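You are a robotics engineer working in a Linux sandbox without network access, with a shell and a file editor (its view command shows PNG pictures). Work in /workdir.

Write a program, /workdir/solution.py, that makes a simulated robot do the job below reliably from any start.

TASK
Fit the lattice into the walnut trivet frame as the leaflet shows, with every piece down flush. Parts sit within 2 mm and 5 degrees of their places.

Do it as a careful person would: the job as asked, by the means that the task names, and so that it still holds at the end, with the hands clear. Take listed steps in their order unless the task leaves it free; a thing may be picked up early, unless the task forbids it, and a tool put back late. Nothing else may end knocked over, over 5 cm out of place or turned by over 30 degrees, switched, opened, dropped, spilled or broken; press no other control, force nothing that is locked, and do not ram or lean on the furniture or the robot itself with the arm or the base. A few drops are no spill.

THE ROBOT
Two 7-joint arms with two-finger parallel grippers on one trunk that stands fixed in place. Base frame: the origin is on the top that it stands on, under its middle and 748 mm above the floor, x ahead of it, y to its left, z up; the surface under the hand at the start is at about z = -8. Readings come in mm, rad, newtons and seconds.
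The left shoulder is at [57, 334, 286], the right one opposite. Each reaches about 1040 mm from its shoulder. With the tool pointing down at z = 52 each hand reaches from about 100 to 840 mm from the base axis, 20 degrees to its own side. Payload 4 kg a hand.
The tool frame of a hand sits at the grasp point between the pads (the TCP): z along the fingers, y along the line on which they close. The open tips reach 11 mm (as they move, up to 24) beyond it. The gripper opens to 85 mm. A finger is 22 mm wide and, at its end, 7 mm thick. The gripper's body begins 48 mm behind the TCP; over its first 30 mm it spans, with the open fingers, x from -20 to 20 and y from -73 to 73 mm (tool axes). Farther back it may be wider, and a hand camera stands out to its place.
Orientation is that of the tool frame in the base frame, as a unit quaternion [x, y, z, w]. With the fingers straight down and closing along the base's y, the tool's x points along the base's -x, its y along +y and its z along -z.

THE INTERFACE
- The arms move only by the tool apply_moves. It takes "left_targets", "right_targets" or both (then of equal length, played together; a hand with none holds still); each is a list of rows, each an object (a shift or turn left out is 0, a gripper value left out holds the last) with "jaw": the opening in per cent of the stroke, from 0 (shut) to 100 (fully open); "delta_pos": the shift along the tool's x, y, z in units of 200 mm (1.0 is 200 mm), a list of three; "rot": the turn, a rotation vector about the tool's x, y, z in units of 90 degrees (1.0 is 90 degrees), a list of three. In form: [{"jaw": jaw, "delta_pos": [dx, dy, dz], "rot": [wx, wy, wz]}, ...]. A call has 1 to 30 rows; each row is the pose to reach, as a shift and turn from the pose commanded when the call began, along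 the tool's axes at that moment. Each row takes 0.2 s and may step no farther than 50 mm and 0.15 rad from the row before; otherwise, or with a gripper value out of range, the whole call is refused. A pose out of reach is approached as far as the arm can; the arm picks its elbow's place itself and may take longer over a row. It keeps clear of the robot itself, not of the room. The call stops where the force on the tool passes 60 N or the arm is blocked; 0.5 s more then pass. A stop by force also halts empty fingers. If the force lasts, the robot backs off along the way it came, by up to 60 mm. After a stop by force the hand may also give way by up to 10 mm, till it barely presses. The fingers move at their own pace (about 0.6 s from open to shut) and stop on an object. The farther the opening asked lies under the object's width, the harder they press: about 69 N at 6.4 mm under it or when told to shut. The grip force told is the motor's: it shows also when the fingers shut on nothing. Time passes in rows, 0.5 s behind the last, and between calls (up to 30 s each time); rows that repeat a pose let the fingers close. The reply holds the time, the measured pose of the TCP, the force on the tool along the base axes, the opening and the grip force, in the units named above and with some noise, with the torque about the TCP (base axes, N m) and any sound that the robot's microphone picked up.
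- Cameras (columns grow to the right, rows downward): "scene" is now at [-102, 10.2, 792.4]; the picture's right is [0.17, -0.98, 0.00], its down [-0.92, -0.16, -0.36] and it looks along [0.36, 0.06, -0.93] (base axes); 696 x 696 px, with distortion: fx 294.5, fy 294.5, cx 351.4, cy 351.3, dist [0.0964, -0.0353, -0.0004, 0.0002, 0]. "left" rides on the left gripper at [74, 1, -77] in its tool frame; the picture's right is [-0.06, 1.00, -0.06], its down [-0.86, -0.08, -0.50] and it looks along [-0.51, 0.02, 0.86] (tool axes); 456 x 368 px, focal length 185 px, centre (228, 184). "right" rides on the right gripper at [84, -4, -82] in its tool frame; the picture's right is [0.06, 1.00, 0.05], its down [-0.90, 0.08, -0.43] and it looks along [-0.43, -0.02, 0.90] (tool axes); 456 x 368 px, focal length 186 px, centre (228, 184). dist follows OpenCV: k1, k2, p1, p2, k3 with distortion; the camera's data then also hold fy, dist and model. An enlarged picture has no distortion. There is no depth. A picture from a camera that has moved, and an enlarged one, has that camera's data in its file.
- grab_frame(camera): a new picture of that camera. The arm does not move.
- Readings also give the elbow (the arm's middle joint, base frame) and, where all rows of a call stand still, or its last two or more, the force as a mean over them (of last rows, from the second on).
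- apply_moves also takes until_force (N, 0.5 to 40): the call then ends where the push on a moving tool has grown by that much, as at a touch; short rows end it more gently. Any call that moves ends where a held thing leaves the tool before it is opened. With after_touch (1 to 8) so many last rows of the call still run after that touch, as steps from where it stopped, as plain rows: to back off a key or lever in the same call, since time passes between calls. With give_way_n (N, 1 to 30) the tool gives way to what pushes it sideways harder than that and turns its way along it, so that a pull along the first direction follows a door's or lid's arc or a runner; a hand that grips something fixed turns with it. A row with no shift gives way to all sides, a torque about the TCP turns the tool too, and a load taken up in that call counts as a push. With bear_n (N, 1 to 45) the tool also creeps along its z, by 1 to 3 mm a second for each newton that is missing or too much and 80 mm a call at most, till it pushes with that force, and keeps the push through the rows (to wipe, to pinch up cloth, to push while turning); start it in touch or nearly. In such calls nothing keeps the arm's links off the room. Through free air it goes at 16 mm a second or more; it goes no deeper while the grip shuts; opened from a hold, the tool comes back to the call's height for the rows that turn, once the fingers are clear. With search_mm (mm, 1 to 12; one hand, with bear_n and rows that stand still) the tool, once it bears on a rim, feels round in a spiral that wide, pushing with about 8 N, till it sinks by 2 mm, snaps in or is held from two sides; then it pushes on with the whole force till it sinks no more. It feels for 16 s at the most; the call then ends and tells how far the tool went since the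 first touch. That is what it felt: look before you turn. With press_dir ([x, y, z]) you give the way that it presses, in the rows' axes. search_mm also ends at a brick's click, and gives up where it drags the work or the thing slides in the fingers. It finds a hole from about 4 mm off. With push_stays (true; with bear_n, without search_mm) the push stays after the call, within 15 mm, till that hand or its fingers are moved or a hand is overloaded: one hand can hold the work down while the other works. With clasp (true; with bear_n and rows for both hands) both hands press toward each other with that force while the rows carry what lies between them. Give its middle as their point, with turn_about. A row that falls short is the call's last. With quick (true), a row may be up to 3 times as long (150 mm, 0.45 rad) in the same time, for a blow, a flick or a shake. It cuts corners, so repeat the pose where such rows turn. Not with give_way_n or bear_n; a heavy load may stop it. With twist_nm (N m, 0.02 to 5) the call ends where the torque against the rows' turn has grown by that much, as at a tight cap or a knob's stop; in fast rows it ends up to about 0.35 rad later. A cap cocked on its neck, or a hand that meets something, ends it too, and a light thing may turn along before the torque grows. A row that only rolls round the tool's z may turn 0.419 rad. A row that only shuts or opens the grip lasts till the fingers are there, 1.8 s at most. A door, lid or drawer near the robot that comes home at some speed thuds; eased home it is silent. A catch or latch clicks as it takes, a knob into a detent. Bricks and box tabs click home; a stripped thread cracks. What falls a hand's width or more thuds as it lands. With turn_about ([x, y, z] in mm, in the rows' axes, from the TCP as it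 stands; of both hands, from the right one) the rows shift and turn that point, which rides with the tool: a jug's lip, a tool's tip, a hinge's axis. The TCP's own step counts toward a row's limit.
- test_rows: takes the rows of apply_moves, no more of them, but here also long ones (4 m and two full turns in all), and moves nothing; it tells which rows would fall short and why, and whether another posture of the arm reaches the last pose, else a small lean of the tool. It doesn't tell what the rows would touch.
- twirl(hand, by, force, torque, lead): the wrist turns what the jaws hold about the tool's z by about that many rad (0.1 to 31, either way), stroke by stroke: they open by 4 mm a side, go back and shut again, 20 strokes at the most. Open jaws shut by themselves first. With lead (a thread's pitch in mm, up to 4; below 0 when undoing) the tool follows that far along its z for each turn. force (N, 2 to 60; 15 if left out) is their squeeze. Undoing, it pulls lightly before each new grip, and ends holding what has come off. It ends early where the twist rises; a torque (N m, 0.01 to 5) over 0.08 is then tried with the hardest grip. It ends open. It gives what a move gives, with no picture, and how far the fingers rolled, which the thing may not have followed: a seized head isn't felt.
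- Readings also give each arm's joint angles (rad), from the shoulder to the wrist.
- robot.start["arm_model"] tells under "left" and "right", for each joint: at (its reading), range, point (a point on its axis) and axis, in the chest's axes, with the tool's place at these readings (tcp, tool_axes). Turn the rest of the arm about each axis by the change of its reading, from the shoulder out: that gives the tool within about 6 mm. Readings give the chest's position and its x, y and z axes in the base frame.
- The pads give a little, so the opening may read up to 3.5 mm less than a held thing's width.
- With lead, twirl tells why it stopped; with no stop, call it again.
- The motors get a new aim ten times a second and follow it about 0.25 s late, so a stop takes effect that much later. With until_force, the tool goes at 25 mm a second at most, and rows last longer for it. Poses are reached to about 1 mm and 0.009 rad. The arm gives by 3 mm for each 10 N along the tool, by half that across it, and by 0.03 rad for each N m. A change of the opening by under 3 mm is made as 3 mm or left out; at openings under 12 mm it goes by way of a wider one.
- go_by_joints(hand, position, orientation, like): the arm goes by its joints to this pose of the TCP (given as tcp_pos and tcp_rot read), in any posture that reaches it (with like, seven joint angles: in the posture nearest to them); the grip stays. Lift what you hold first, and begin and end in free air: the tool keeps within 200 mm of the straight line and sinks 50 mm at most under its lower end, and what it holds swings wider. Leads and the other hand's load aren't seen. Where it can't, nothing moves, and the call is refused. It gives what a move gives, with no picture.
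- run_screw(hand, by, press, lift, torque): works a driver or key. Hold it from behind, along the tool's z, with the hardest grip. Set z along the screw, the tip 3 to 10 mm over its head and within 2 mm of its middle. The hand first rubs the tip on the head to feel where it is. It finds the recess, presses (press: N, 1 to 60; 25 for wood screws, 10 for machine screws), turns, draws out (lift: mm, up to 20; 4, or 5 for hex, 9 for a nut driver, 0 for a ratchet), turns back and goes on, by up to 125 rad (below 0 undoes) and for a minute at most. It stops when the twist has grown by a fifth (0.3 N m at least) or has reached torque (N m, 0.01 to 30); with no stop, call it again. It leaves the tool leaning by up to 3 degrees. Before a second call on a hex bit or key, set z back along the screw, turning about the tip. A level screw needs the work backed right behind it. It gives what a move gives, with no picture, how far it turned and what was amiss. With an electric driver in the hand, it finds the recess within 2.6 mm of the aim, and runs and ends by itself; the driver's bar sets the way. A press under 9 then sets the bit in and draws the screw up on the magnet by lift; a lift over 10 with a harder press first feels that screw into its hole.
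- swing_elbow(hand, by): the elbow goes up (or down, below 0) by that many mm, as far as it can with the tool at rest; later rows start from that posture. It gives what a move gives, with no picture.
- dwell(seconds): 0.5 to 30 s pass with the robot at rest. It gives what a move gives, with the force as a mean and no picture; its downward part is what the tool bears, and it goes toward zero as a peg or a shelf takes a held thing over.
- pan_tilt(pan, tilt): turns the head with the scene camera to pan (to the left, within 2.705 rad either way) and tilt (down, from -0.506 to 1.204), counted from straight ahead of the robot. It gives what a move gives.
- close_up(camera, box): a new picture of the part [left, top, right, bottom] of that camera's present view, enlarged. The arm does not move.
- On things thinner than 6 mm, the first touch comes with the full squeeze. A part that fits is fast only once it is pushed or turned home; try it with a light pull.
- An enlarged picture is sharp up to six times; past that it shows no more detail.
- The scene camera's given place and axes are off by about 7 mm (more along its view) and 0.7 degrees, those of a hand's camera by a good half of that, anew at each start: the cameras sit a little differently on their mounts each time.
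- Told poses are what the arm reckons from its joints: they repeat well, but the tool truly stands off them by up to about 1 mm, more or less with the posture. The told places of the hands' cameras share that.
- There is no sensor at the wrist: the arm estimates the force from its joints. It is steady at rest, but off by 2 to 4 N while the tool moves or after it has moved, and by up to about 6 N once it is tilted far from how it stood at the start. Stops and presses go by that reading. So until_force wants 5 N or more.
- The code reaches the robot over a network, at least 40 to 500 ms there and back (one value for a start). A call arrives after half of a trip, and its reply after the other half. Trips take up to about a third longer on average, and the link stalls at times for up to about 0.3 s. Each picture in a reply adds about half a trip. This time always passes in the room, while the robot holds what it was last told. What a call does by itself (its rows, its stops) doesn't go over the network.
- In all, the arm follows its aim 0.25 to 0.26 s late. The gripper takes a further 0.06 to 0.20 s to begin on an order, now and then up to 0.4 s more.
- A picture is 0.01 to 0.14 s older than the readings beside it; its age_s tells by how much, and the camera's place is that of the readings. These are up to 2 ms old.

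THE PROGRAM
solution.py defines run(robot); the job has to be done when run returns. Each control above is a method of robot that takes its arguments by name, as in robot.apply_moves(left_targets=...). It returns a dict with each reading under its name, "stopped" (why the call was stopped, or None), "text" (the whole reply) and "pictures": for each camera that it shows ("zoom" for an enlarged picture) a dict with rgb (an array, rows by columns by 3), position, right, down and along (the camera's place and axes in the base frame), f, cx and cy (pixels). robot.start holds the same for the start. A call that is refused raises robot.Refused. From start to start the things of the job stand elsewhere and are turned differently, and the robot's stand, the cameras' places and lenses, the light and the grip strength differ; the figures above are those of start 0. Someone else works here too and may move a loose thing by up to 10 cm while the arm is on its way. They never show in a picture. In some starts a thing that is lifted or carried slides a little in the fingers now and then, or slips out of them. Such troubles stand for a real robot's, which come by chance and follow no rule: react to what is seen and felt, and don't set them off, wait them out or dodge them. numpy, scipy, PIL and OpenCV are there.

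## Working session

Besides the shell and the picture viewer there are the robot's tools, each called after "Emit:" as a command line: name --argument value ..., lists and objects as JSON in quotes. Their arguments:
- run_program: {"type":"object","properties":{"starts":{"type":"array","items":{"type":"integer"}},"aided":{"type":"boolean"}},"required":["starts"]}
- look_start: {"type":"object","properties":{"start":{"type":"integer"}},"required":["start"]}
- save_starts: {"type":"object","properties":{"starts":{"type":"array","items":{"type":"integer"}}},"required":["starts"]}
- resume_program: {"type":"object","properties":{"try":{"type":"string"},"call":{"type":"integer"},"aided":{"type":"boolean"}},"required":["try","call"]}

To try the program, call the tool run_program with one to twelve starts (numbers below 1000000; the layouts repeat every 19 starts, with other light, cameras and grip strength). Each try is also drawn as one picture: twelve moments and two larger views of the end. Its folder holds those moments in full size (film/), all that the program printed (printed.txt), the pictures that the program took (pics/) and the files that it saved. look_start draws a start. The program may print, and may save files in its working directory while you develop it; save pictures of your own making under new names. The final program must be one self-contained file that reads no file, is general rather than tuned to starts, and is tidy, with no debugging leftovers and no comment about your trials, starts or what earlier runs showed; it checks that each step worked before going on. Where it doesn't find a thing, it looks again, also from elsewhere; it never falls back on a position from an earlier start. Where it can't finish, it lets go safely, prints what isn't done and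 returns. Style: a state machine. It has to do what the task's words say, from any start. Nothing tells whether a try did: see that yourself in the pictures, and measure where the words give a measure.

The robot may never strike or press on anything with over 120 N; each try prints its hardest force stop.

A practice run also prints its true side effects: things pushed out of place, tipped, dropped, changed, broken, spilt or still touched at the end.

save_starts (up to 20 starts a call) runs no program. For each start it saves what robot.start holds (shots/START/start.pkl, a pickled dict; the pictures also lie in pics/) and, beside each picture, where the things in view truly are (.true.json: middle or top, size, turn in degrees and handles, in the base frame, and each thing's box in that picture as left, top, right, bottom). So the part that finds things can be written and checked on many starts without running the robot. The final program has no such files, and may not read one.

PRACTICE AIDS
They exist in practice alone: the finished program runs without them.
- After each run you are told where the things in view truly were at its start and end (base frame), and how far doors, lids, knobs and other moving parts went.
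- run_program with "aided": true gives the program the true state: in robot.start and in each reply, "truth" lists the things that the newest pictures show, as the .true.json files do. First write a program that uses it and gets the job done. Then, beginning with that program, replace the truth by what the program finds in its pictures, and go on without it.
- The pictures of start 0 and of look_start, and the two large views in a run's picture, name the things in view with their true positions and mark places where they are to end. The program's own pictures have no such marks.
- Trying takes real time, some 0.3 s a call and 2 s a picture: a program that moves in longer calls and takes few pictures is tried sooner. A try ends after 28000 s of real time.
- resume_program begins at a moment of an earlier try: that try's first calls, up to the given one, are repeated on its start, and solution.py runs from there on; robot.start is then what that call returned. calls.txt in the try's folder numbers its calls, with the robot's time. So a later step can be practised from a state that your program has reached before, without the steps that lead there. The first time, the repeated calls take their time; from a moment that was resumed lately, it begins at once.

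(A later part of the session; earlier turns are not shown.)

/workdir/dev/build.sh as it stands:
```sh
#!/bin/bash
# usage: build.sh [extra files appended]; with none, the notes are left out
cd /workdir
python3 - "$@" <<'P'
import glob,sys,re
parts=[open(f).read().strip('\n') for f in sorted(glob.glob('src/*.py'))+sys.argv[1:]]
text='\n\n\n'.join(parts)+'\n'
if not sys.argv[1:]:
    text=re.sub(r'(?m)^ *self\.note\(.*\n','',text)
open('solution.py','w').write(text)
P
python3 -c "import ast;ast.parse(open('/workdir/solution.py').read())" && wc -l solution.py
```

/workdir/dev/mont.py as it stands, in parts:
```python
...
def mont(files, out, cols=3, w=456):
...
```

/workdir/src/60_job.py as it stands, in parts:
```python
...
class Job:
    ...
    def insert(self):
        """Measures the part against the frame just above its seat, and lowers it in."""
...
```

```bash
cd /workdir && sed -n 1,5p runs/029_start30008/calls.txt | cut -c1-200; awk 'NR>=640 && NR<=830' runs/029_start30008/calls.txt | cut -c1-110 | awk '{printf "%s | ", $0} NR%3==0{print ""}' | cut -c1-330 | head -70; cat dev/mont.py
```

```text
1 1.4 s apply_moves
2 2.7 s apply_moves
3 4.1 s pan_tilt
4 4.2 s grab_frame
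5 4.5 s close_up
640 737.5 s close_up | 641 737.7 s close_up | 642 737.9 s close_up | 
643 738.1 s close_up | 644 738.3 s close_up | 645 738.5 s close_up | 
646 738.7 s close_up | 647 738.9 s close_up | 648 739.1 s close_up | 
649 739.4 s close_up | 650 739.6 s close_up | 651 739.8 s close_up | 
652 740.0 s close_up | 653 741.0 s close_up | 654 741.2 s close_up | 
655 741.4 s close_up | 656 741.6 s close_up | 657 741.8 s close_up | 
658 742.0 s close_up | 659 742.2 s close_up | 660 742.4 s close_up | 
661 742.6 s close_up | 662 742.8 s close_up | 663 743.0 s close_up | 
664 743.2 s close_up | 665 743.4 s close_up | 666 743.6 s close_up | 
667 743.8 s close_up | 668 744.0 s close_up | 669 744.2 s close_up | 
670 744.4 s close_up | 671 744.6 s close_up | 672 744.8 s close_up | 
673 745.0 s close_up | 674 745.2 s close_up | 675 745.4 s close_up | 
676 745.6 s close_up | 677 745.8 s close_up | 678 769.3 s apply_moves | 
679 775.1 s go_by_joints | 680 775.3 s close_up | 681 775.5 s close_up | 
682 776.9 s apply_moves | 683 778.8 s apply_moves | 684 780.4 s apply_moves | 
685 782.0 s apply_moves | 686 782.1 s close_up | 687 782.3 s close_up | 
688 782.5 s close_up | 689 782.8 s close_up | 690 786.6 s go_by_joints | 
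691 790.3 s go_by_joints | 692 791.3 s apply_moves | 693 791.4 s close_up | 
694 791.6 s close_up | 695 791.8 s close_up | 696 792.0 s close_up | 
697 792.2 s close_up | 698 792.4 s close_up | 699 792.7 s close_up | 
700 792.9 s close_up | 701 793.1 s close_up | 702 794.4 s apply_moves | 
703 797.5 s apply_moves | 704 798.7 s apply_moves | 705 799.9 s apply_moves | 
706 801.2 s apply_moves | 707 803.3 s go_by_joints | 708 804.1 s apply_moves | 
709 807.6 s apply_moves | 710 808.4 s apply_moves | 711 809.4 s apply_moves | 
712 812.8 s apply_moves | 713 813.9 s apply_moves | 714 814.0 s close_up | 
715 814.2 s close_up | 716 814.4 s close_up | 717 814.6 s close_up | 
718 814.8 s close_up | 719 819.2 s apply_moves | 720 823.2 s go_by_joints | 
721 824.8 s apply_moves | 722 827.4 s apply_moves | 723 829.2 s apply_moves | 
724 831.1 s apply_moves | 725 836.2 s go_by_joints | 726 837.9 s apply_moves | 
727 838.0 s close_up | 728 838.2 s close_up | 729 838.4 s close_up | 
730 838.6 s close_up | 731 838.8 s close_up | 732 839.0 s close_up | 
733 839.2 s close_up | 734 839.5 s close_up | 735 839.9 s close_up | 
736 840.1 s close_up | 737 840.3 s close_up | 738 840.5 s close_up | 
739 840.6 s close_up | 740 840.8 s close_up | 741 841.1 s close_up | 
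742 841.3 s close_up | 743 841.5 s close_up | 744 841.7 s close_up | 
745 841.9 s close_up | 746 842.1 s close_up | 747 842.3 s close_up | 
748 842.5 s close_up | 749 842.7 s close_up | 750 842.9 s close_up | 
751 843.1 s close_up | 752 843.2 s close_up | 753 843.5 s close_up | 
754 843.6 s close_up | 755 844.8 s close_up | 756 845.0 s close_up | 
757 845.2 s close_up | 758 845.4 s close_up | 759 845.6 s close_up | 
760 845.8 s close_up | 761 846.0 s close_up | 762 846.2 s close_up | 
763 846.4 s close_up | 764 846.6 s close_up | 765 846.8 s close_up | 
766 847.0 s close_up | 767 847.2 s close_up | 768 847.4 s close_up | 
769 847.6 s close_up | 770 847.8 s close_up | 771 848.0 s close_up | 
772 848.2 s close_up | 773 848.4 s close_up | 774 848.6 s close_up | 
775 848.8 s close_up | 776 849.0 s close_up | 777 849.2 s close_up | 
778 849.4 s close_up | 779 849.6 s close_up | 780 875.8 s apply_moves | 
781 881.9 s go_by_joints | 782 882.1 s close_up | 783 882.3 s close_up | 
784 883.5 s apply_moves | 785 885.2 s apply_moves | 786 887.0 s apply_moves | 
787 888.3 s apply_moves | 788 889.9 s apply_moves | 789 890.0 s close_up | 
790 890.2 s close_up | 791 890.4 s close_up | 792 890.7 s close_up | 
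793 895.8 s go_by_joints | 794 899.1 s go_by_joints | 795 900.9 s apply_moves | 
796 910.6 s go_by_joints | 797 911.9 s go_by_joints | 798 912.1 s close_up | 
799 912.3 s close_up | 800 912.5 s close_up | 801 912.8 s close_up | 
802 914.0 s apply_moves | 803 916.2 s apply_moves | 804 917.6 s apply_moves | 
805 918.9 s apply_moves | 806 920.7 s apply_moves | 807 922.0 s go_by_joints | 
808 926.4 s go_by_joints | 809 928.1 s apply_moves | 810 928.2 s close_up | 
811 928.4 s close_up | 812 928.6 s close_up | 813 928.8 s close_up | 
814 936.9 s go_by_joints | 815 937.9 s apply_moves | 816 938.0 s close_up | 
817 938.2 s close_up | 818 938.4 s close_up | 819 938.6 s close_up | 
820 938.8 s close_up | 821 939.0 s close_up | 822 939.3 s close_up | 
823 939.5 s close_up | 824 940.7 s apply_moves | 825 943.8 s apply_moves | 
826 945.0 s apply_moves | 827 946.2 s apply_moves | 828 947.5 s apply_moves | 
829 948.7 s go_by_joints | 830 949.5 s apply_moves | 
import sys, glob
from PIL import Image, ImageDraw
def mont(files, out, cols=3, w=456):
    ims=[Image.open(f).convert('RGB') if isinstance(f,str) else Image.fromarray(f) for f in files]
    ims=[im.resize((w,int(im.height*w/im.width)),Image.LANCZOS) for im in ims]
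    h=max(im.height for im in ims); rows=(len(ims)+cols-1)//cols
    W=Image.new('RGB',(w*cols,h*rows))
    for i,im in enumerate(ims):
        ImageDraw.Draw(im).text((3,3),files[i].split('/')[-1] if isinstance(files[i],str) else str(i),fill=(255,255,0))
        W.paste(im,((i%cols)*w,(i//cols)*h))
    W.save(out)
if __name__=='__main__':
    mont(sys.argv[4:],sys.argv[1],int(sys.argv[2]),int(sys.argv[3]))
```

```bash
cd /workdir && cat > /tmp/lastshots.py <<'E'
import sys,glob,json,os
sys.path.insert(0,'dev')
from mont import mont
from PIL import Image, ImageDraw
import numpy as np
ims=[]
for d in sorted(glob.glob(f'runs/{sys.argv[1]}_*')):
    im=Image.open(d+'/film.png').convert('RGB')
    fs=sorted(glob.glob(d+'/film/*.png'))
    last=Image.open(fs[-1]).convert('RGB')
    a=im.crop((640,600,1280,1000))
    ImageDraw.Draw(a).text((3,20),d.split('start')[1],fill=(255,255,0))
    ims.append(np.array(a))
mont(ims,sys.argv[2],3,640)
E
python3 /tmp/lastshots.py 029 /tmp/last029.png; grep -v close_up runs/029_start30008/calls.txt | awk '$2>560 && $2<830' | awk '{printf "%s %s %s | ", $1,$2,$4} NR%6==0{print ""}'
```

```text
475 561.5 apply_moves | 476 562.7 apply_moves | 484 570.1 apply_moves | 485 575.1 go_by_joints | 488 576.6 apply_moves | 489 578.5 apply_moves | 
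490 580.0 apply_moves | 491 581.6 apply_moves | 496 586.0 go_by_joints | 497 587.0 apply_moves | 506 589.8 apply_moves | 507 592.9 apply_moves | 
508 594.1 apply_moves | 509 595.3 apply_moves | 510 596.5 apply_moves | 511 597.7 go_by_joints | 512 598.6 apply_moves | 513 602.0 apply_moves | 
514 602.9 apply_moves | 515 603.9 apply_moves | 516 607.3 apply_moves | 517 608.3 apply_moves | 523 616.5 apply_moves | 524 622.8 go_by_joints | 
527 624.5 apply_moves | 528 626.4 apply_moves | 529 627.9 apply_moves | 530 629.5 apply_moves | 535 633.6 go_by_joints | 536 635.0 apply_moves | 
537 635.9 apply_moves | 538 642.2 go_by_joints | 539 643.9 apply_moves | 593 685.9 apply_moves | 594 690.8 go_by_joints | 595 694.0 go_by_joints | 
596 695.1 go_by_joints | 599 696.6 apply_moves | 600 698.5 apply_moves | 601 699.9 apply_moves | 602 701.6 apply_moves | 607 704.3 apply_moves | 
616 710.2 go_by_joints | 617 713.8 go_by_joints | 618 717.0 go_by_joints | 619 722.4 apply_moves | 620 723.6 apply_moves | 621 725.4 apply_moves | 
622 729.1 go_by_joints | 623 731.7 go_by_joints | 624 733.4 apply_moves | 678 769.3 apply_moves | 679 775.1 go_by_joints | 682 776.9 apply_moves | 
683 778.8 apply_moves | 684 780.4 apply_moves | 685 782.0 apply_moves | 690 786.6 go_by_joints | 691 790.3 go_by_joints | 692 791.3 apply_moves | 
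702 794.4 apply_moves | 703 797.5 apply_moves | 704 798.7 apply_moves | 705 799.9 apply_moves | 706 801.2 apply_moves | 707 803.3 go_by_joints | 
708 804.1 apply_moves | 709 807.6 apply_moves | 710 808.4 apply_moves | 711 809.4 apply_moves | 712 812.8 apply_moves | 713 813.9 apply_moves | 
719 819.2 apply_moves | 720 823.2 go_by_joints | 721 824.8 apply_moves | 722 827.4 apply_moves | 723 829.2 apply_moves | 
```

View /tmp/last029.png

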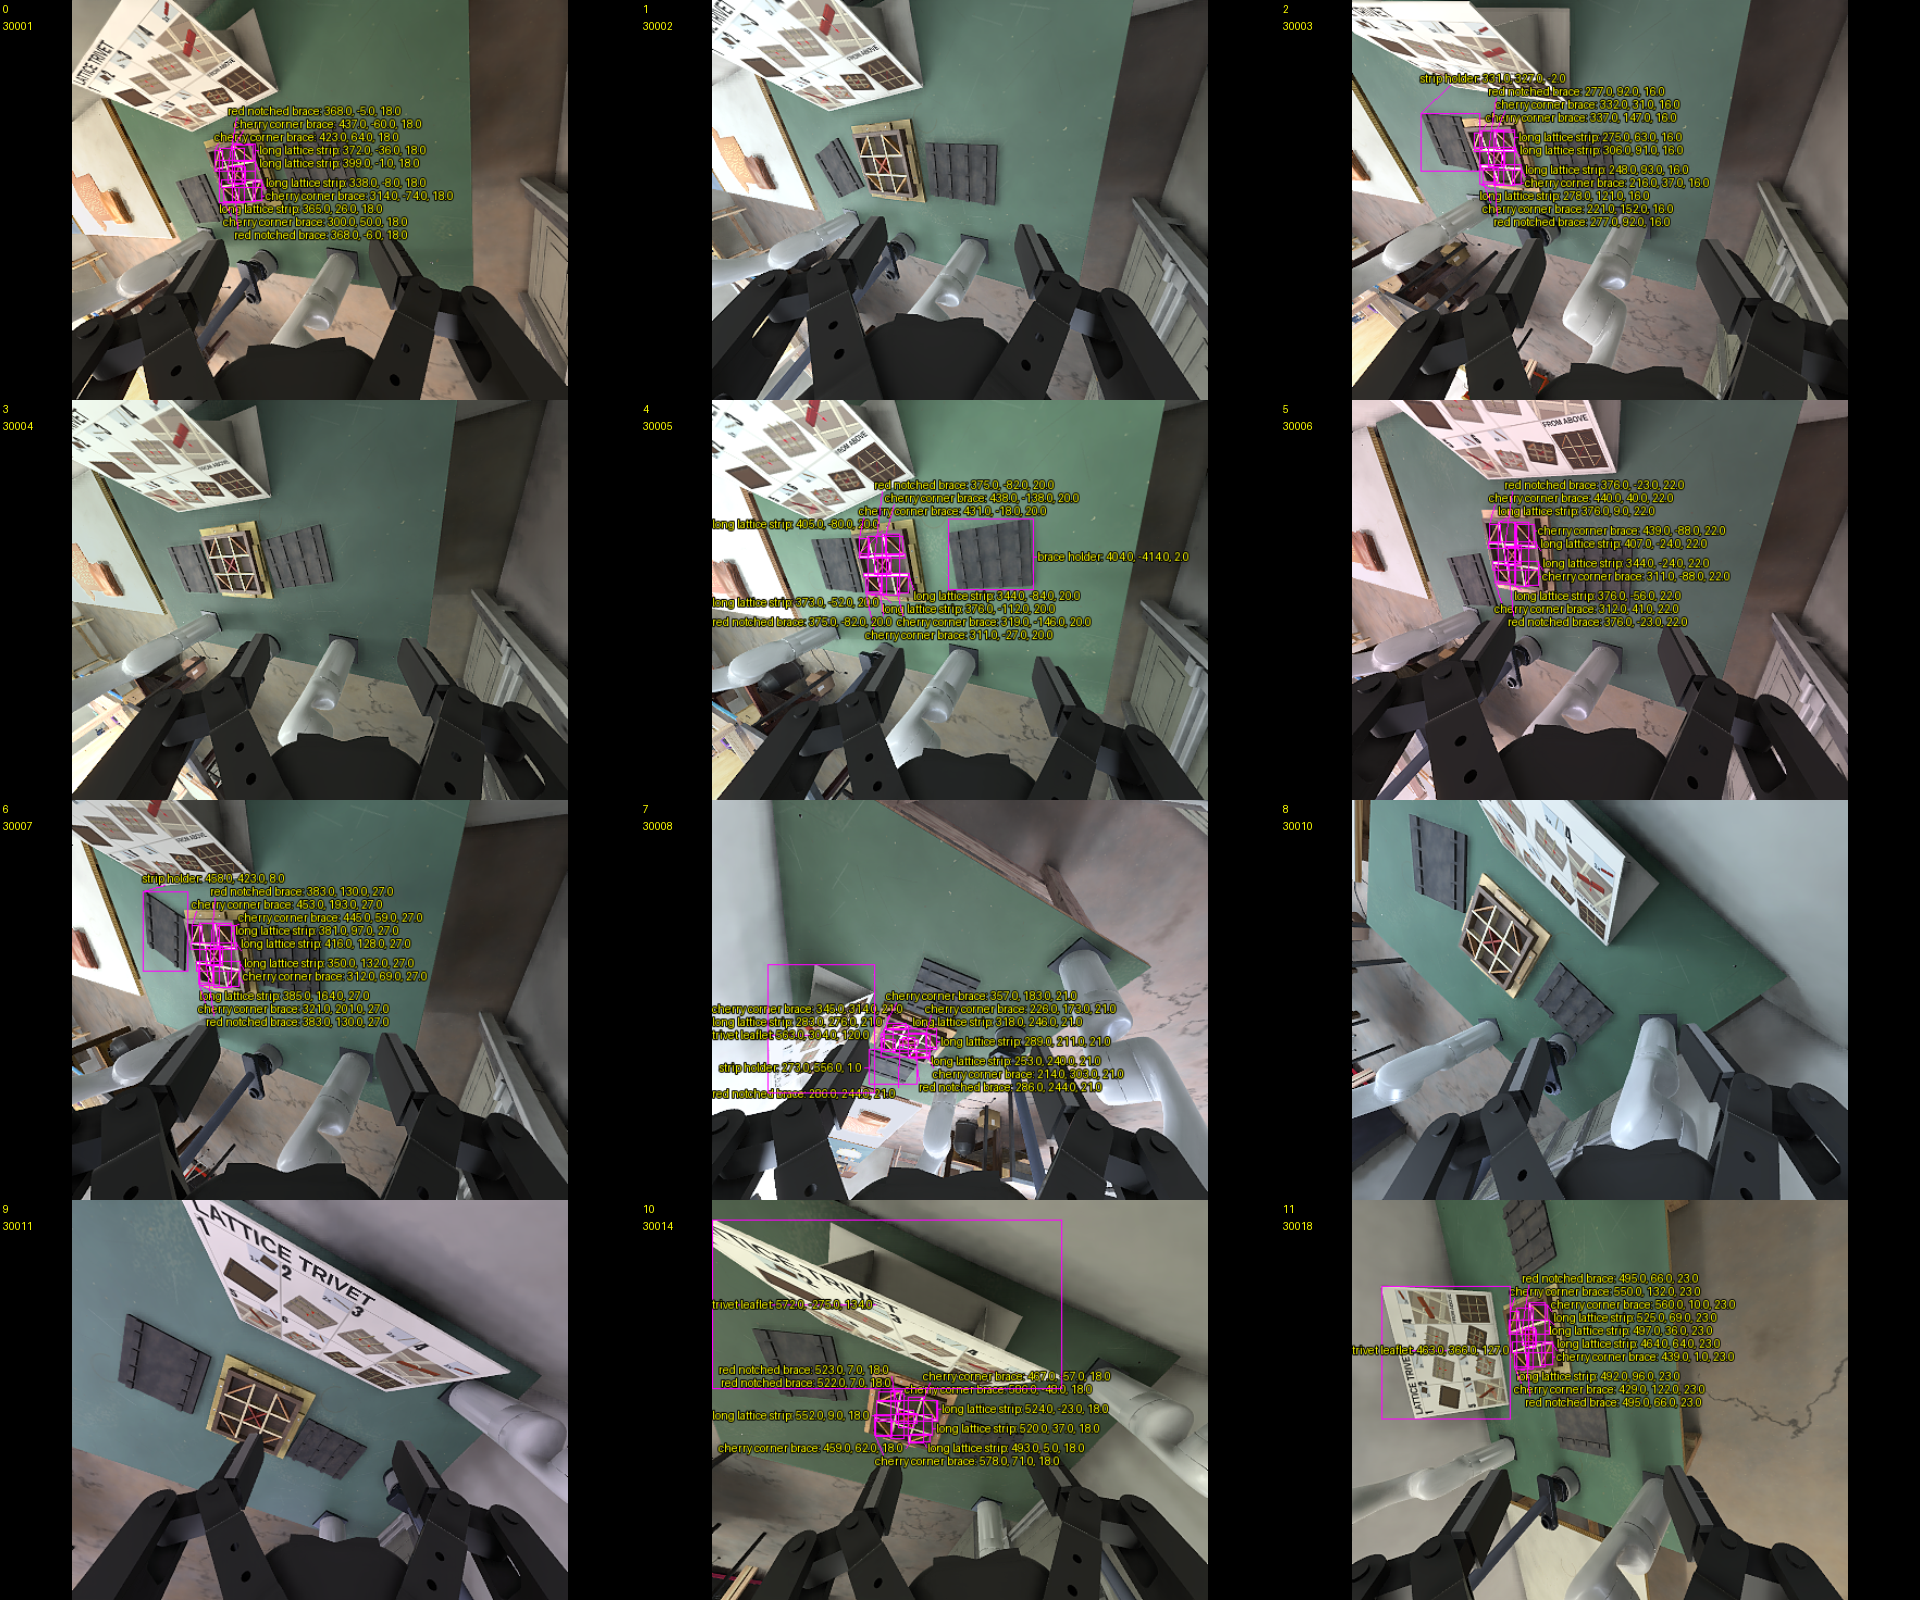

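```bash
cd /workdir && cat src/16_seats.py; cat dev/leaf.py; cat dev/trace.py; ls runs/029_start30002/pics | head -12; cat runs/029_start30002/pics/005_zoom.json
```

```text
# ---------------------------------------------------------------- what the leaflet shows

@dataclass(eq=False)
class Seat:
    """A part's place in the frame's axes, and the part once it is known to be down in it."""
    name: str
    kind: str
    pose: np.ndarray
    part: Body = None

    def poses(self, frame_pose):
        rolls = (0.0, np.pi) if self.kind == "cherry" else (0.0,)
        return [frame_pose @ self.pose @ turn(yaw * EZ) @ turn(roll * EX) for yaw in (0.0, np.pi) for roll in rolls]

    def nearest(self, frame_pose, part_pose):
        return min(self.poses(frame_pose), key=lambda option: gap(option, part_pose)[1])

    def has_entered(self, frame_pose, part):
        target = self.nearest(frame_pose, part.pose)
        along, across, up = np.abs(apply(inv(target), part.centre))
        return part.kind == self.kind and gap(target, part.pose)[1] < 14 and along < 3 and across < 2.5 and up < 15


def leaflet_steps(kit):
    """The seats in the leaflet's order."""
    def seat(name, kind, x, y, degrees, notch_down=False):
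        place = np.array([x * Kit.PITCH, y * Kit.PITCH, -Kit.HEIGHT / 2]) * kit.scale
        return Seat(name, kind, pose(place) @ turn(np.radians(degrees) * EZ) @ turn(notch_down * np.pi * EX))

    rows, columns = (("far", 1), ("near", -1)), (("left", -1), ("right", 1))
    return [*(seat(f"{row} lower strip", "strip", 0, y / 2, 0) for row, y in rows),
            *(seat(f"{column} upper strip", "strip", x / 2, 0, 90, True) for column, x in columns),
            seat("lower red brace", "red", 0, 0, 45), seat("upper red brace", "red", 0, 0, -45, True),
            *(seat(f"{row} {column} corner brace", "cherry", x, y, -45 * x * y)
              for row, y in rows for column, x in columns)]
exec(open('/workdir/dev/lib.py').read())
def leaf(d,W=900):
    f=sorted(glob.glob(d+'/n*_survey.pkl'))[0]
    job,D=restore(f); v=D['VF'][0]; L=job.scene.leaflet; w=2*L.shape.half[0]
    c=apply(L.pose,np.array([(-.5,.365,.632),(.5,.365,.632),(.5,0,0),(-.5,0,0)])*w)
    H=int(W*.73); M=cv2.getPerspectiveTransform(np.float32(v.project(c)[0]),np.float32([(0,0),(W,0),(W,H),(0,H)]))
    return cv2.warpPerspective(v.rgb,M,(W,H),flags=cv2.INTER_CUBIC)
if __name__=='__main__':
    ims=[leaf(d,int(sys.argv[1])) for d in sys.argv[3:]]; n=int(sys.argv[2])
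    ims+=[ims[0]*0]*(-len(ims)%n)
    cv2.imwrite('/tmp/leaf.jpg',np.vstack([np.hstack(ims[i:i+n]) for i in range(0,len(ims),n)])[...,::-1])
import pickle, time, traceback
np.set_printoptions(precision=2, suppress=True, linewidth=200)
_out = open('o.txt', 'w'); _n = itertools.count()
def _P(*a): print(*a, file=_out, flush=True)
def _fmt(a):
    if isinstance(a, np.ndarray) and a.shape == (4, 4):
        return '<%s|%s>' % (' '.join('%.1f' % x for x in a[:3, 3]), ' '.join('%.1f' % x for x in np.degrees(rotvec(a))))
    return '%.2f' % a if isinstance(a, float) else str(a)
def _overlay(fit):
    ims = []
    for v in fit.views:
        k = min(2.0, 700 / max(v.rgb.shape[:2])); im = cv2.resize(v.rgb, None, fx=k, fy=k, interpolation=cv2.INTER_AREA if k < 1 else cv2.INTER_CUBIC)
        for o in fit.outlines:
            if o.view is v:
                for p, s in zip(o.pixels, o.support()):
                    cv2.circle(im, tuple(np.int32(((p + .5) * k - .5) * 16).tolist()), 14, (0, 255, 255) if s > .4 else (255, 0, 255), -1, cv2.LINE_AA, 4)
        ims.append(im)
    h = max(i.shape[0] for i in ims)
    return np.hstack([np.pad(i, ((0, h - i.shape[0]), (0, 4), (0, 0))) for i in ims])
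def _pack(v):
    return dict(camera=v.camera, told=v.told, pose=v.pose, f=v.f, centre=v.centre, jpg=cv2.imencode('.jpg', v.rgb, [cv2.IMWRITE_JPEG_QUALITY, 96, cv2.IMWRITE_JPEG_SAMPLING_FACTOR, cv2.IMWRITE_JPEG_SAMPLING_FACTOR_444])[1])
def _state(job):
    sc = job.scene
    return dict(reading={k: v for k, v in job.rig.reading.items() if k not in ('pictures', 'text')}, scale=sc.kit.scale, frame=sc.frame.pose, table=(sc.table.pose, sc.table.half), rest={h: a.rest for h, a in job.rig.arms.items()},
                leaflet=(2 * sc.leaflet.shape.half[0], sc.leaflet.pose), holders=[(sc.kit.holders.index(h.shape), h.pose) for h in sc.holders],
                loose=[(p.kind, p.pose) for p in sc.loose], fitted=[s.part and s.part.pose for s in sc.seats],
                loads={h: a.load and (a.load.kind, a.load.pose, a.grip.width, a.grip.outward) for h, a in job.rig.arms.items()})
def _note(job, tag, fit, *a):
    n = next(_n); arm = job.way.arm if job.way and tag in ('pre', 'at', 'touch') else job.arm
    _P('  %03d' % n, tag, *map(_fmt, a), *(('F', arm.read('ft_force').round(), 'w', arm.read('gripper_width')) if arm else ()))
    if fit is not None:
        cv2.imwrite('n%03d_%s.jpg' % (n, tag), _overlay(fit)[..., ::-1])
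        pickle.dump(dict(views=[dict(_pack(v), origin=o) for v, o in zip(fit.views, fit.origins)], kind=fit.body.kind, start=fit.start.pose, end=fit.body.pose, **_state(job)), open('n%03d_%s.pkl' % (n, tag), 'wb'))
Job.note = _note
def _wrap(name):
    f = getattr(Job, name)
    def g(job):
        t = time.process_time(); _P(name.upper(), 't=%.0f' % job.rig.reading['clock'])
        try:
            r = f(job)
        except Exception as e:
            _P('  !!', repr(e), '' if isinstance(e, Setback) else traceback.format_exc()); raise
        if name == 'survey':
            _P('  parts', ' '.join('%s%s' % (p.kind[0], p.centre.round().astype(int)) for p in job.scene.loose))
            pickle.dump(_state(job), open('n%03d_scene.pkl' % next(_n), 'wb'))
        if name == 'choose' and r is State.PICK:
            w = job.way; _P('  ->', job.seat.name, w.arm.hand, w.part.centre.round(), 'cost %.1f off %.0f lean %.0f w %.0f open %d' % (w.cost, w.hold.offset, np.degrees(np.arcsin(-w.hold.tool[0, 2])), w.hold.width, w.opening))
        if time.process_time() - t > 6: _P('  cpu %.0f' % (time.process_time() - t))
        return r
    setattr(Job, name, g)
for _s in State:
    if _s is not State.DONE: _wrap(_s.name.lower())
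_call = Rig.call
def _call2(rig, control, **k):
    try:
        r = _call(rig, control, **k)
    except Exception as e:
        _P('    refused', control, str(e)[:200]); raise
    extra = [l for l in rig.reading['text'].split('\n') if not l.startswith(('left', 'right', 'clock', 'chest', 'head'))]
    extra = [l for l in extra if 'as much as was asked' not in l and l.strip()]
    if extra: _P('    ', control, str(extra)[:330])
    return r
Rig.call = _call2
_run = run
def run(robot):
    pickle.dump(robot.start, open('start.pkl', 'wb'))
    _run(robot)
    r = robot.grab_frame(camera='scene')
    pickle.dump(r.get('truth'), open('end.pkl', 'wb'))
000_left.json
000_left.png
000_right.json
000_right.png
000_scene.json
000_scene.png
004_scene.json
004_scene.png
005_zoom.json
005_zoom.png
006_zoom.json
006_zoom.png
{"position": [-93.1, 0.0, 798.7], "right": [0.0008, -1.0, 0.0], "down": [-0.891, -0.0007, -0.4541], "along": [0.4541, 0.0004, -0.891], "f": 739.8, "cx": 769.5, "cy": 542.3, "age_s": 0.032}
```

```bash
cd /workdir && python3 dev/leaf.py 620 3 runs/027_* && echo ok
```

```text
ok
```

View /tmp/leaf.jpg

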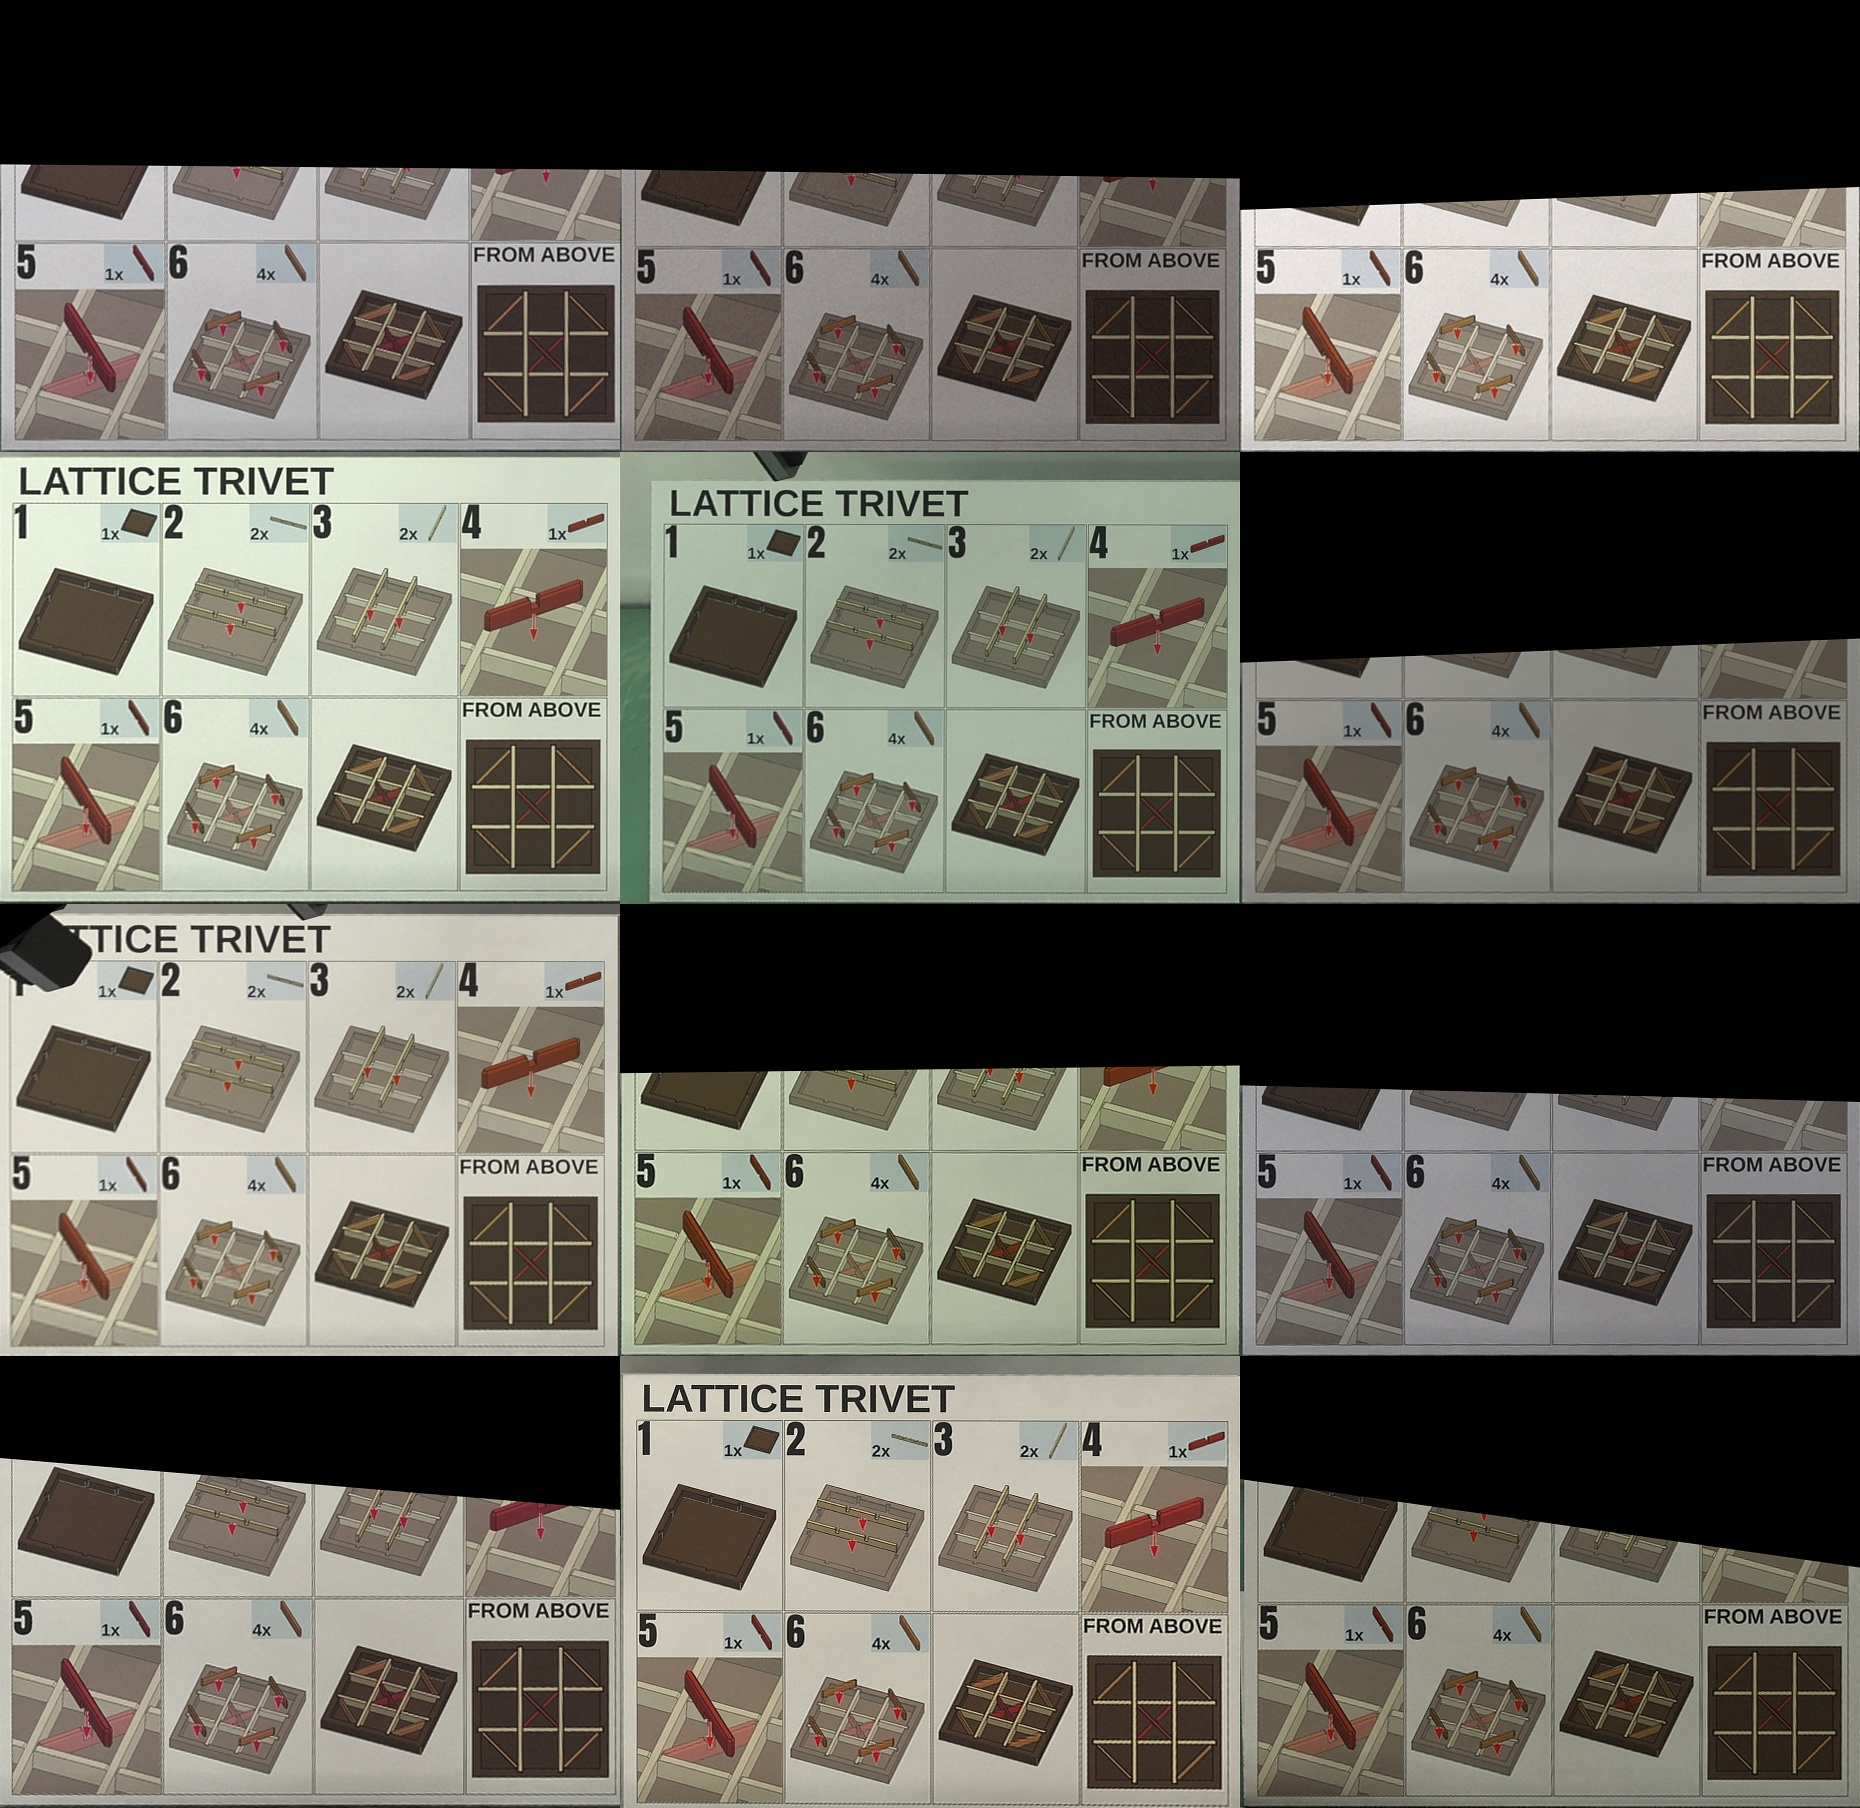

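```bash
cd /workdir && cp solution.py /tmp/final_v2_ran.py && cmp /tmp/final_v2.py /tmp/final_v2_ran.py; mkdir -p keep && cp solution.py keep/final_v2.py && cp -r src keep/src_v2 && dev/build.sh dev/trace.py; cat dev/refuse.py; cat runs/028*/o.txt 2>/dev/null | tail -50; cat runs/028*/printed.txt | tail -70
```

```text
2163 solution.py
import pickle
def run(robot):
    rig = Rig.__new__(Rig); rig.robot, rig.reading = robot, robot.start
    S = pickle.loads(START); K = Kinematics(S, 'left'); R = np.random.default_rng(0); log = []
    def go(q):
        T = K.forward(q)[0][0]; q0 = np.array(rig.reading['left_joint angles'])
        try:
            rig.reading = robot.go_by_joints(hand='left', position=T[:3, 3].tolist(), like=list(q), orientation=Rotation.from_matrix(T[:3, :3]).as_quat().tolist()); ok = 1
        except robot.Refused as e:
            ok = 0
        log.append((q0, q, ok, float(rig.reading['left_gripper_width']), np.array(rig.reading['left_joint angles'])))
    for i in range(260):
        if i == 200:
            rig.reading = robot.apply_moves(left_targets=[{'jaw': 40}] * 2)
        a = R.uniform(0, 6.28)
        T = pose(R.uniform((300, -150, 150), (450, 150, 260))) @ turn(R.choice([0, .5, .9]) * np.array([np.cos(a), np.sin(a), 0])) @ tool_down((0, 0, 0), R.uniform(0, 6.28))
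        q, ok = K.postures(T[None], 0.0)
        if ok[0]: go(q[0])
    pickle.dump(log, open('log.pkl', 'wb'))
    print(len(log), sum(l[2] for l in log))
221 212
```

Emit:
run_program --starts '[30008,30009,30012,30013,30015,30016,30017,30019]' --aided false

```text
start 30008: the program ran to its end; ended at 844 s after 756 calls; force stops 0; side effects: none; picture: runs/030_start30008/film.png
truly, at the start (base frame, mm): long lattice strip middle [-1.0, 515.0, 3.0], turned -65.0 degrees; long lattice strip middle [400.0, 628.0, -4.0], turned 90.0 degrees; long lattice strip middle [300.0, 558.0, 12.0], turned 95.0 degrees; long lattice strip middle [352.0, 563.0, 12.0], turned 95.0 degrees; cherry corner brace middle [146.0, 43.0, 3.0], turned 128.0 degrees; cherry corner brace middle [501.0, -160.0, 3.0], turned -105.0 degrees; cherry corner brace middle [186.0, -45.0, 3.0], turned 67.0 degrees; cherry corner brace middle [63.0, -128.0, 3.0], turned 47.0 degrees; red notched brace middle [427.0, -105.0, 3.0], turned 97.0 degrees; red notched brace middle [357.0, -65.0, 12.0], turned 98.0 degrees; strip holder middle [273.0, 556.0, 1.0], turned -85.0 degrees; brace holder middle [292.0, -19.0, 1.0], turned -82.0 degrees; walnut trivet frame middle [286.0, 243.0, 18.0], turned -85.0 degrees; trivet leaflet middle [563.0, 304.0, 120.0], turned -90.0 degrees
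truly, at the end (base frame, mm): 
The far lower strip is in.
The near lower strip is in.
The left upper strip is in.
INSERT: the part slipped out of the fingers
The right upper strip is in.
The lower red brace is in.
The upper red brace is in.
The far left corner brace is in.
The far right corner brace is in.
The near left corner brace is in.
The near right corner brace is in.
Done: every piece is in and down flush.

start 30009: the program ran to its end; ended at 988 s after 1054 calls; force stops 0; side effects: none; picture: runs/030_start30009/film.png
truly, at the start (base frame, mm): long lattice strip middle [199.0, 254.0, 2.0], turned 130.0 degrees; long lattice strip middle [228.0, 164.0, 2.0], turned 176.0 degrees; long lattice strip middle [342.0, -198.0, 10.0], turned 85.0 degrees; long lattice strip middle [388.0, -202.0, 10.0], turned 85.0 degrees; cherry corner brace middle [422.0, -199.0, -4.0], turned 88.0 degrees; cherry corner brace middle [293.0, -367.0, 2.0], turned 140.0 degrees; cherry corner brace middle [499.0, -98.0, -4.0], turned 101.0 degrees; cherry corner brace middle [154.0, -230.0, 2.0], turned -93.0 degrees; red notched brace middle [496.0, -198.0, 2.0], turned 161.0 degrees; red notched brace middle [343.0, 350.0, 10.0], turned -93.0 degrees; walnut trivet frame middle [369.0, 18.0, 15.0], turned -95.0 degrees; strip holder middle [318.0, -197.0, 0.0], turned -95.0 degrees; trivet leaflet middle [676.0, -27.0, 126.0], turned -95.0 degrees; brace holder middle [392.0, 299.0, 0.0], turned 87.0 degrees
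truly, at the end (base frame, mm): 
The far lower strip is in.
The near lower strip is in.
The left upper strip is in.
The right upper strip is in.
INSERT: the part slipped out of the fingers
The lower red brace is in.
The upper red brace is in.
The far left corner brace is in.
The far right corner brace is in.
HAND_OVER: the part slipped out of the fingers
The near left corner brace is in.
PICK: the fingers didn't close on the part
The near right corner brace is in.
Done: every piece is in and down flush.

start 30012: the program ran to its end; ended at 657 s after 681 calls; force stops 0; side effects: none; picture: runs/030_start30012/film.png
truly, at the start (base frame, mm): long lattice strip middle [243.0, 368.0, 14.0], turned -34.0 degrees; long lattice strip middle [364.0, 322.0, 17.0], turned 97.0 degrees; long lattice strip middle [417.0, 328.0, 17.0], turned 97.0 degrees; long lattice strip middle [470.0, 334.0, 17.0], turned 97.0 degrees; cherry corner brace middle [286.0, -433.0, 8.0], turned 107.0 degrees; cherry corner brace middle [296.0, -298.0, 17.0], turned 24.0 degrees; cherry corner brace middle [309.0, -158.0, 19.0], turned -100.0 degrees; cherry corner brace middle [574.0, -294.0, 8.0], turned -119.0 degrees; red notched brace middle [561.0, -216.0, 8.0], turned 28.0 degrees; red notched brace middle [425.0, -320.0, 17.0], turned -75.0 degrees; trivet leaflet middle [651.0, 47.0, 122.0], turned -81.0 degrees; walnut trivet frame middle [347.0, 7.0, 23.0], turned -84.0 degrees; brace holder middle [354.0, -282.0, 6.0], turned -75.0 degrees; strip holder middle [391.0, 325.0, 6.0], turned -83.0 degrees
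truly, at the end (base frame, mm): long lattice strip middle [314.0, 3.0, 26.0], turned -85.0 degrees; long lattice strip middle [380.0, 9.0, 26.0], turned 95.0 degrees; long lattice strip middle [350.0, -27.0, 26.0], turned 5.0 degrees; long lattice strip middle [344.0, 39.0, 26.0], turned 6.0 degrees; cherry corner brace middle [275.0, 66.0, 26.0], turned -129.0 degrees; cherry corner brace middle [407.0, 78.0, 26.0], turned 140.0 degrees; cherry corner brace middle [288.0, -66.0, 26.0], turned 140.0 degrees; cherry corner brace middle [419.0, -53.0, 26.0], turned -129.0 degrees; red notched brace middle [347.0, 6.0, 26.0], turned 141.0 degrees; red notched brace middle [347.0, 6.0, 26.0], turned -130.0 degrees; strip holder middle [390.0, 325.0, 6.0], turned -83.0 degrees
The far lower strip is in.
The near lower strip is in.
The left upper strip is in.
The right upper strip is in.
The lower red brace is in.
The upper red brace is in.
The far left corner brace is in.
The far right corner brace is in.
The near left corner brace is in.
The near right corner brace is in.
Done: every piece is in and down flush.

start 30013: the program ran to its end; ended at 634 s after 640 calls; force stops 0; side effects: none; picture: runs/030_start30013/film.png
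truly, at the start (base frame, mm): long lattice strip middle [125.0, 252.0, 1.0], turned -4.0 degrees; long lattice strip middle [330.0, 318.0, 10.0], turned 97.0 degrees; long lattice strip middle [379.0, 324.0, 10.0], turned 97.0 degrees; long lattice strip middle [428.0, 330.0, 10.0], turned 97.0 degrees; cherry corner brace middle [84.0, 15.0, 1.0], turned 90.0 degrees; cherry corner brace middle [451.0, -159.0, 1.0], turned -49.0 degrees; cherry corner brace middle [175.0, -179.0, 1.0], turned -164.0 degrees; cherry corner brace middle [202.0, -276.0, 1.0], turned -88.0 degrees; red notched brace middle [300.0, -105.0, 1.0], turned -170.0 degrees; red notched brace middle [389.0, -285.0, 10.0], turned 95.0 degrees; trivet leaflet middle [615.0, 5.0, 123.0], turned -93.0 degrees; strip holder middle [355.0, 321.0, 0.0], turned -83.0 degrees; walnut trivet frame middle [308.0, 53.0, 16.0], turned -89.0 degrees; brace holder middle [330.0, -239.0, 0.0], turned -85.0 degrees
truly, at the end (base frame, mm): long lattice strip middle [277.0, 53.0, 18.0], turned -89.0 degrees; long lattice strip middle [338.0, 55.0, 18.0], turned 91.0 degrees; long lattice strip middle [307.0, 84.0, 18.0], turned -179.0 degrees; long lattice strip middle [308.0, 24.0, 18.0], turned -179.0 degrees; cherry corner brace middle [249.0, -8.0, 18.0], turned 136.0 degrees; cherry corner brace middle [367.0, 116.0, 18.0], turned -43.0 degrees; cherry corner brace middle [245.0, 114.0, 18.0], turned -134.0 degrees; cherry corner brace middle [370.0, -6.0, 18.0], turned -134.0 degrees; red notched brace middle [308.0, 54.0, 18.0], turned 136.0 degrees; red notched brace middle [308.0, 54.0, 18.0], turned -134.0 degrees; strip holder middle [354.0, 321.0, 0.0], turned -83.0 degrees
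The far lower strip is in.
The near lower strip is in.
The left upper strip is in.
The right upper strip is in.
The lower red brace is in.
The upper red brace is in.
The far left corner brace is in.
The far right corner brace is in.
The near left corner brace is in.
The near right corner brace is in.
Done: every piece is in and down flush.

start 30015: the program ran to its end; ended at 813 s after 754 calls; force stops 0; side effects: none; picture: runs/030_start30015/film.png
truly, at the start (base frame, mm): long lattice strip middle [217.0, 458.0, 16.0], turned 6.0 degrees; long lattice strip middle [227.0, 342.0, 17.0], turned 151.0 degrees; long lattice strip middle [374.0, 426.0, 17.0], turned 87.0 degrees; long lattice strip middle [429.0, 423.0, 17.0], turned 87.0 degrees; cherry corner brace middle [227.0, 117.0, 31.0], turned 74.0 degrees; cherry corner brace middle [442.0, -91.0, 8.0], turned 108.0 degrees; cherry corner brace middle [176.0, 43.0, 8.0], turned -103.0 degrees; cherry corner brace middle [126.0, -167.0, 1.0], turned -37.0 degrees; red notched brace middle [297.0, -292.0, 14.0], turned -95.0 degrees; red notched brace middle [375.0, -204.0, 17.0], turned 93.0 degrees; walnut trivet frame middle [354.0, 136.0, 23.0], turned -95.0 degrees; strip holder middle [347.0, 428.0, 6.0], turned -93.0 degrees; trivet leaflet middle [645.0, 123.0, 134.0], turned -92.0 degrees; brace holder middle [312.0, -152.0, 6.0], turned -87.0 degrees
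truly, at the end (base frame, mm): 
The far lower strip is in.
The near lower strip is in.
The left upper strip is in.
The right upper strip is in.
PICK: the part slipped out of the fingers
The lower red brace is in.
The upper red brace is in.
The far left corner brace is in.
The far right corner brace is in.
The near left corner brace is in.
The near right corner brace is in.
Done: every piece is in and down flush.

start 30016: the program ran to its end; ended at 888 s after 674 calls; force stops 0; side effects: none; picture: runs/030_start30016/film.png
truly, at the start (base frame, mm): long lattice strip middle [260.0, -285.0, 14.0], turned 95.0 degrees; long lattice strip middle [311.0, -280.0, 14.0], turned 95.0 degrees; long lattice strip middle [362.0, -276.0, 14.0], turned 95.0 degrees; long lattice strip middle [414.0, -271.0, 14.0], turned 95.0 degrees; cherry corner brace middle [121.0, -199.0, 4.0], turned -25.0 degrees; cherry corner brace middle [263.0, -391.0, 14.0], turned 161.0 degrees; cherry corner brace middle [202.0, -117.0, -2.0], turned 66.0 degrees; cherry corner brace middle [569.0, -291.0, 4.0], turned 77.0 degrees; red notched brace middle [400.0, 384.0, 14.0], turned -16.0 degrees; red notched brace middle [421.0, 239.0, 14.0], turned 108.0 degrees; trivet leaflet middle [631.0, 11.0, 132.0], turned -88.0 degrees; walnut trivet frame middle [359.0, -5.0, 19.0], turned -90.0 degrees; brace holder middle [350.0, 272.0, 3.0], turned -72.0 degrees; strip holder middle [337.0, -278.0, 3.0], turned -85.0 degrees
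truly, at the end (base frame, mm): long lattice strip middle [327.0, -5.0, 22.0], turned 90.0 degrees; long lattice strip middle [391.0, -5.0, 22.0], turned 90.0 degrees; long lattice strip middle [359.0, 27.0, 22.0], turned -180.0 degrees; long lattice strip middle [359.0, -37.0, 22.0], turned 180.0 degrees; cherry corner brace middle [423.0, 59.0, 22.0], turned 135.0 degrees; cherry corner brace middle [295.0, 58.0, 22.0], turned -135.0 degrees; cherry corner brace middle [295.0, -69.0, 22.0], turned -45.0 degrees; cherry corner brace middle [423.0, -69.0, 22.0], turned -135.0 degrees; red notched brace middle [359.0, -5.0, 22.0], turned -45.0 degrees; red notched brace middle [359.0, -5.0, 22.0], turned 45.0 degrees
The far lower strip is in.
The near lower strip is in.
The left upper strip is in.
The right upper strip is in.
The lower red brace is in.
The upper red brace is in.
The far left corner brace is in.
The far right corner brace is in.
The near left corner brace is in.
The near right corner brace is in.
Done: every piece is in and down flush.

start 30017: the program ran to its end; ended at 1051 s after 1154 calls; force stops 0; side effects: none; picture: runs/030_start30017/film.png
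truly, at the start (base frame, mm): long lattice strip middle [112.0, 250.0, 15.0], turned -168.0 degrees; long lattice strip middle [555.0, 352.0, 9.0], turned -87.0 degrees; long lattice strip middle [275.0, 322.0, 18.0], turned 110.0 degrees; long lattice strip middle [324.0, 340.0, 18.0], turned 110.0 degrees; cherry corner brace middle [489.0, -133.0, 9.0], turned 157.0 degrees; cherry corner brace middle [298.0, -342.0, 2.0], turned -85.0 degrees; cherry corner brace middle [257.0, -108.0, 21.0], turned 79.0 degrees; cherry corner brace middle [449.0, -327.0, 18.0], turned 95.0 degrees; red notched brace middle [399.0, -437.0, 9.0], turned 35.0 degrees; red notched brace middle [346.0, -264.0, 18.0], turned 6.0 degrees; brace holder middle [386.0, -264.0, 7.0], turned -85.0 degrees; trivet leaflet middle [648.0, 5.0, 136.0], turned -83.0 degrees; walnut trivet frame middle [375.0, 20.0, 24.0], turned -84.0 degrees; strip holder middle [251.0, 313.0, 7.0], turned -70.0 degrees
truly, at the end (base frame, mm): 
The far lower strip is in.
The near lower strip is in.
The left upper strip is in.
The right upper strip is in.
The lower red brace is in.
INSERT: the part slipped out of the fingers
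PICK: the fingers didn't close on the part
PICK: the fingers met something on the way down
PICK: the fingers didn't close on the part
The upper red brace is in.
The far left corner brace is in.
The far right corner brace is in.
The near left corner brace is in.
The near right corner brace is in.
Done: every piece is in and down flush.

start 30019: the simulator could not run this start; take another
```

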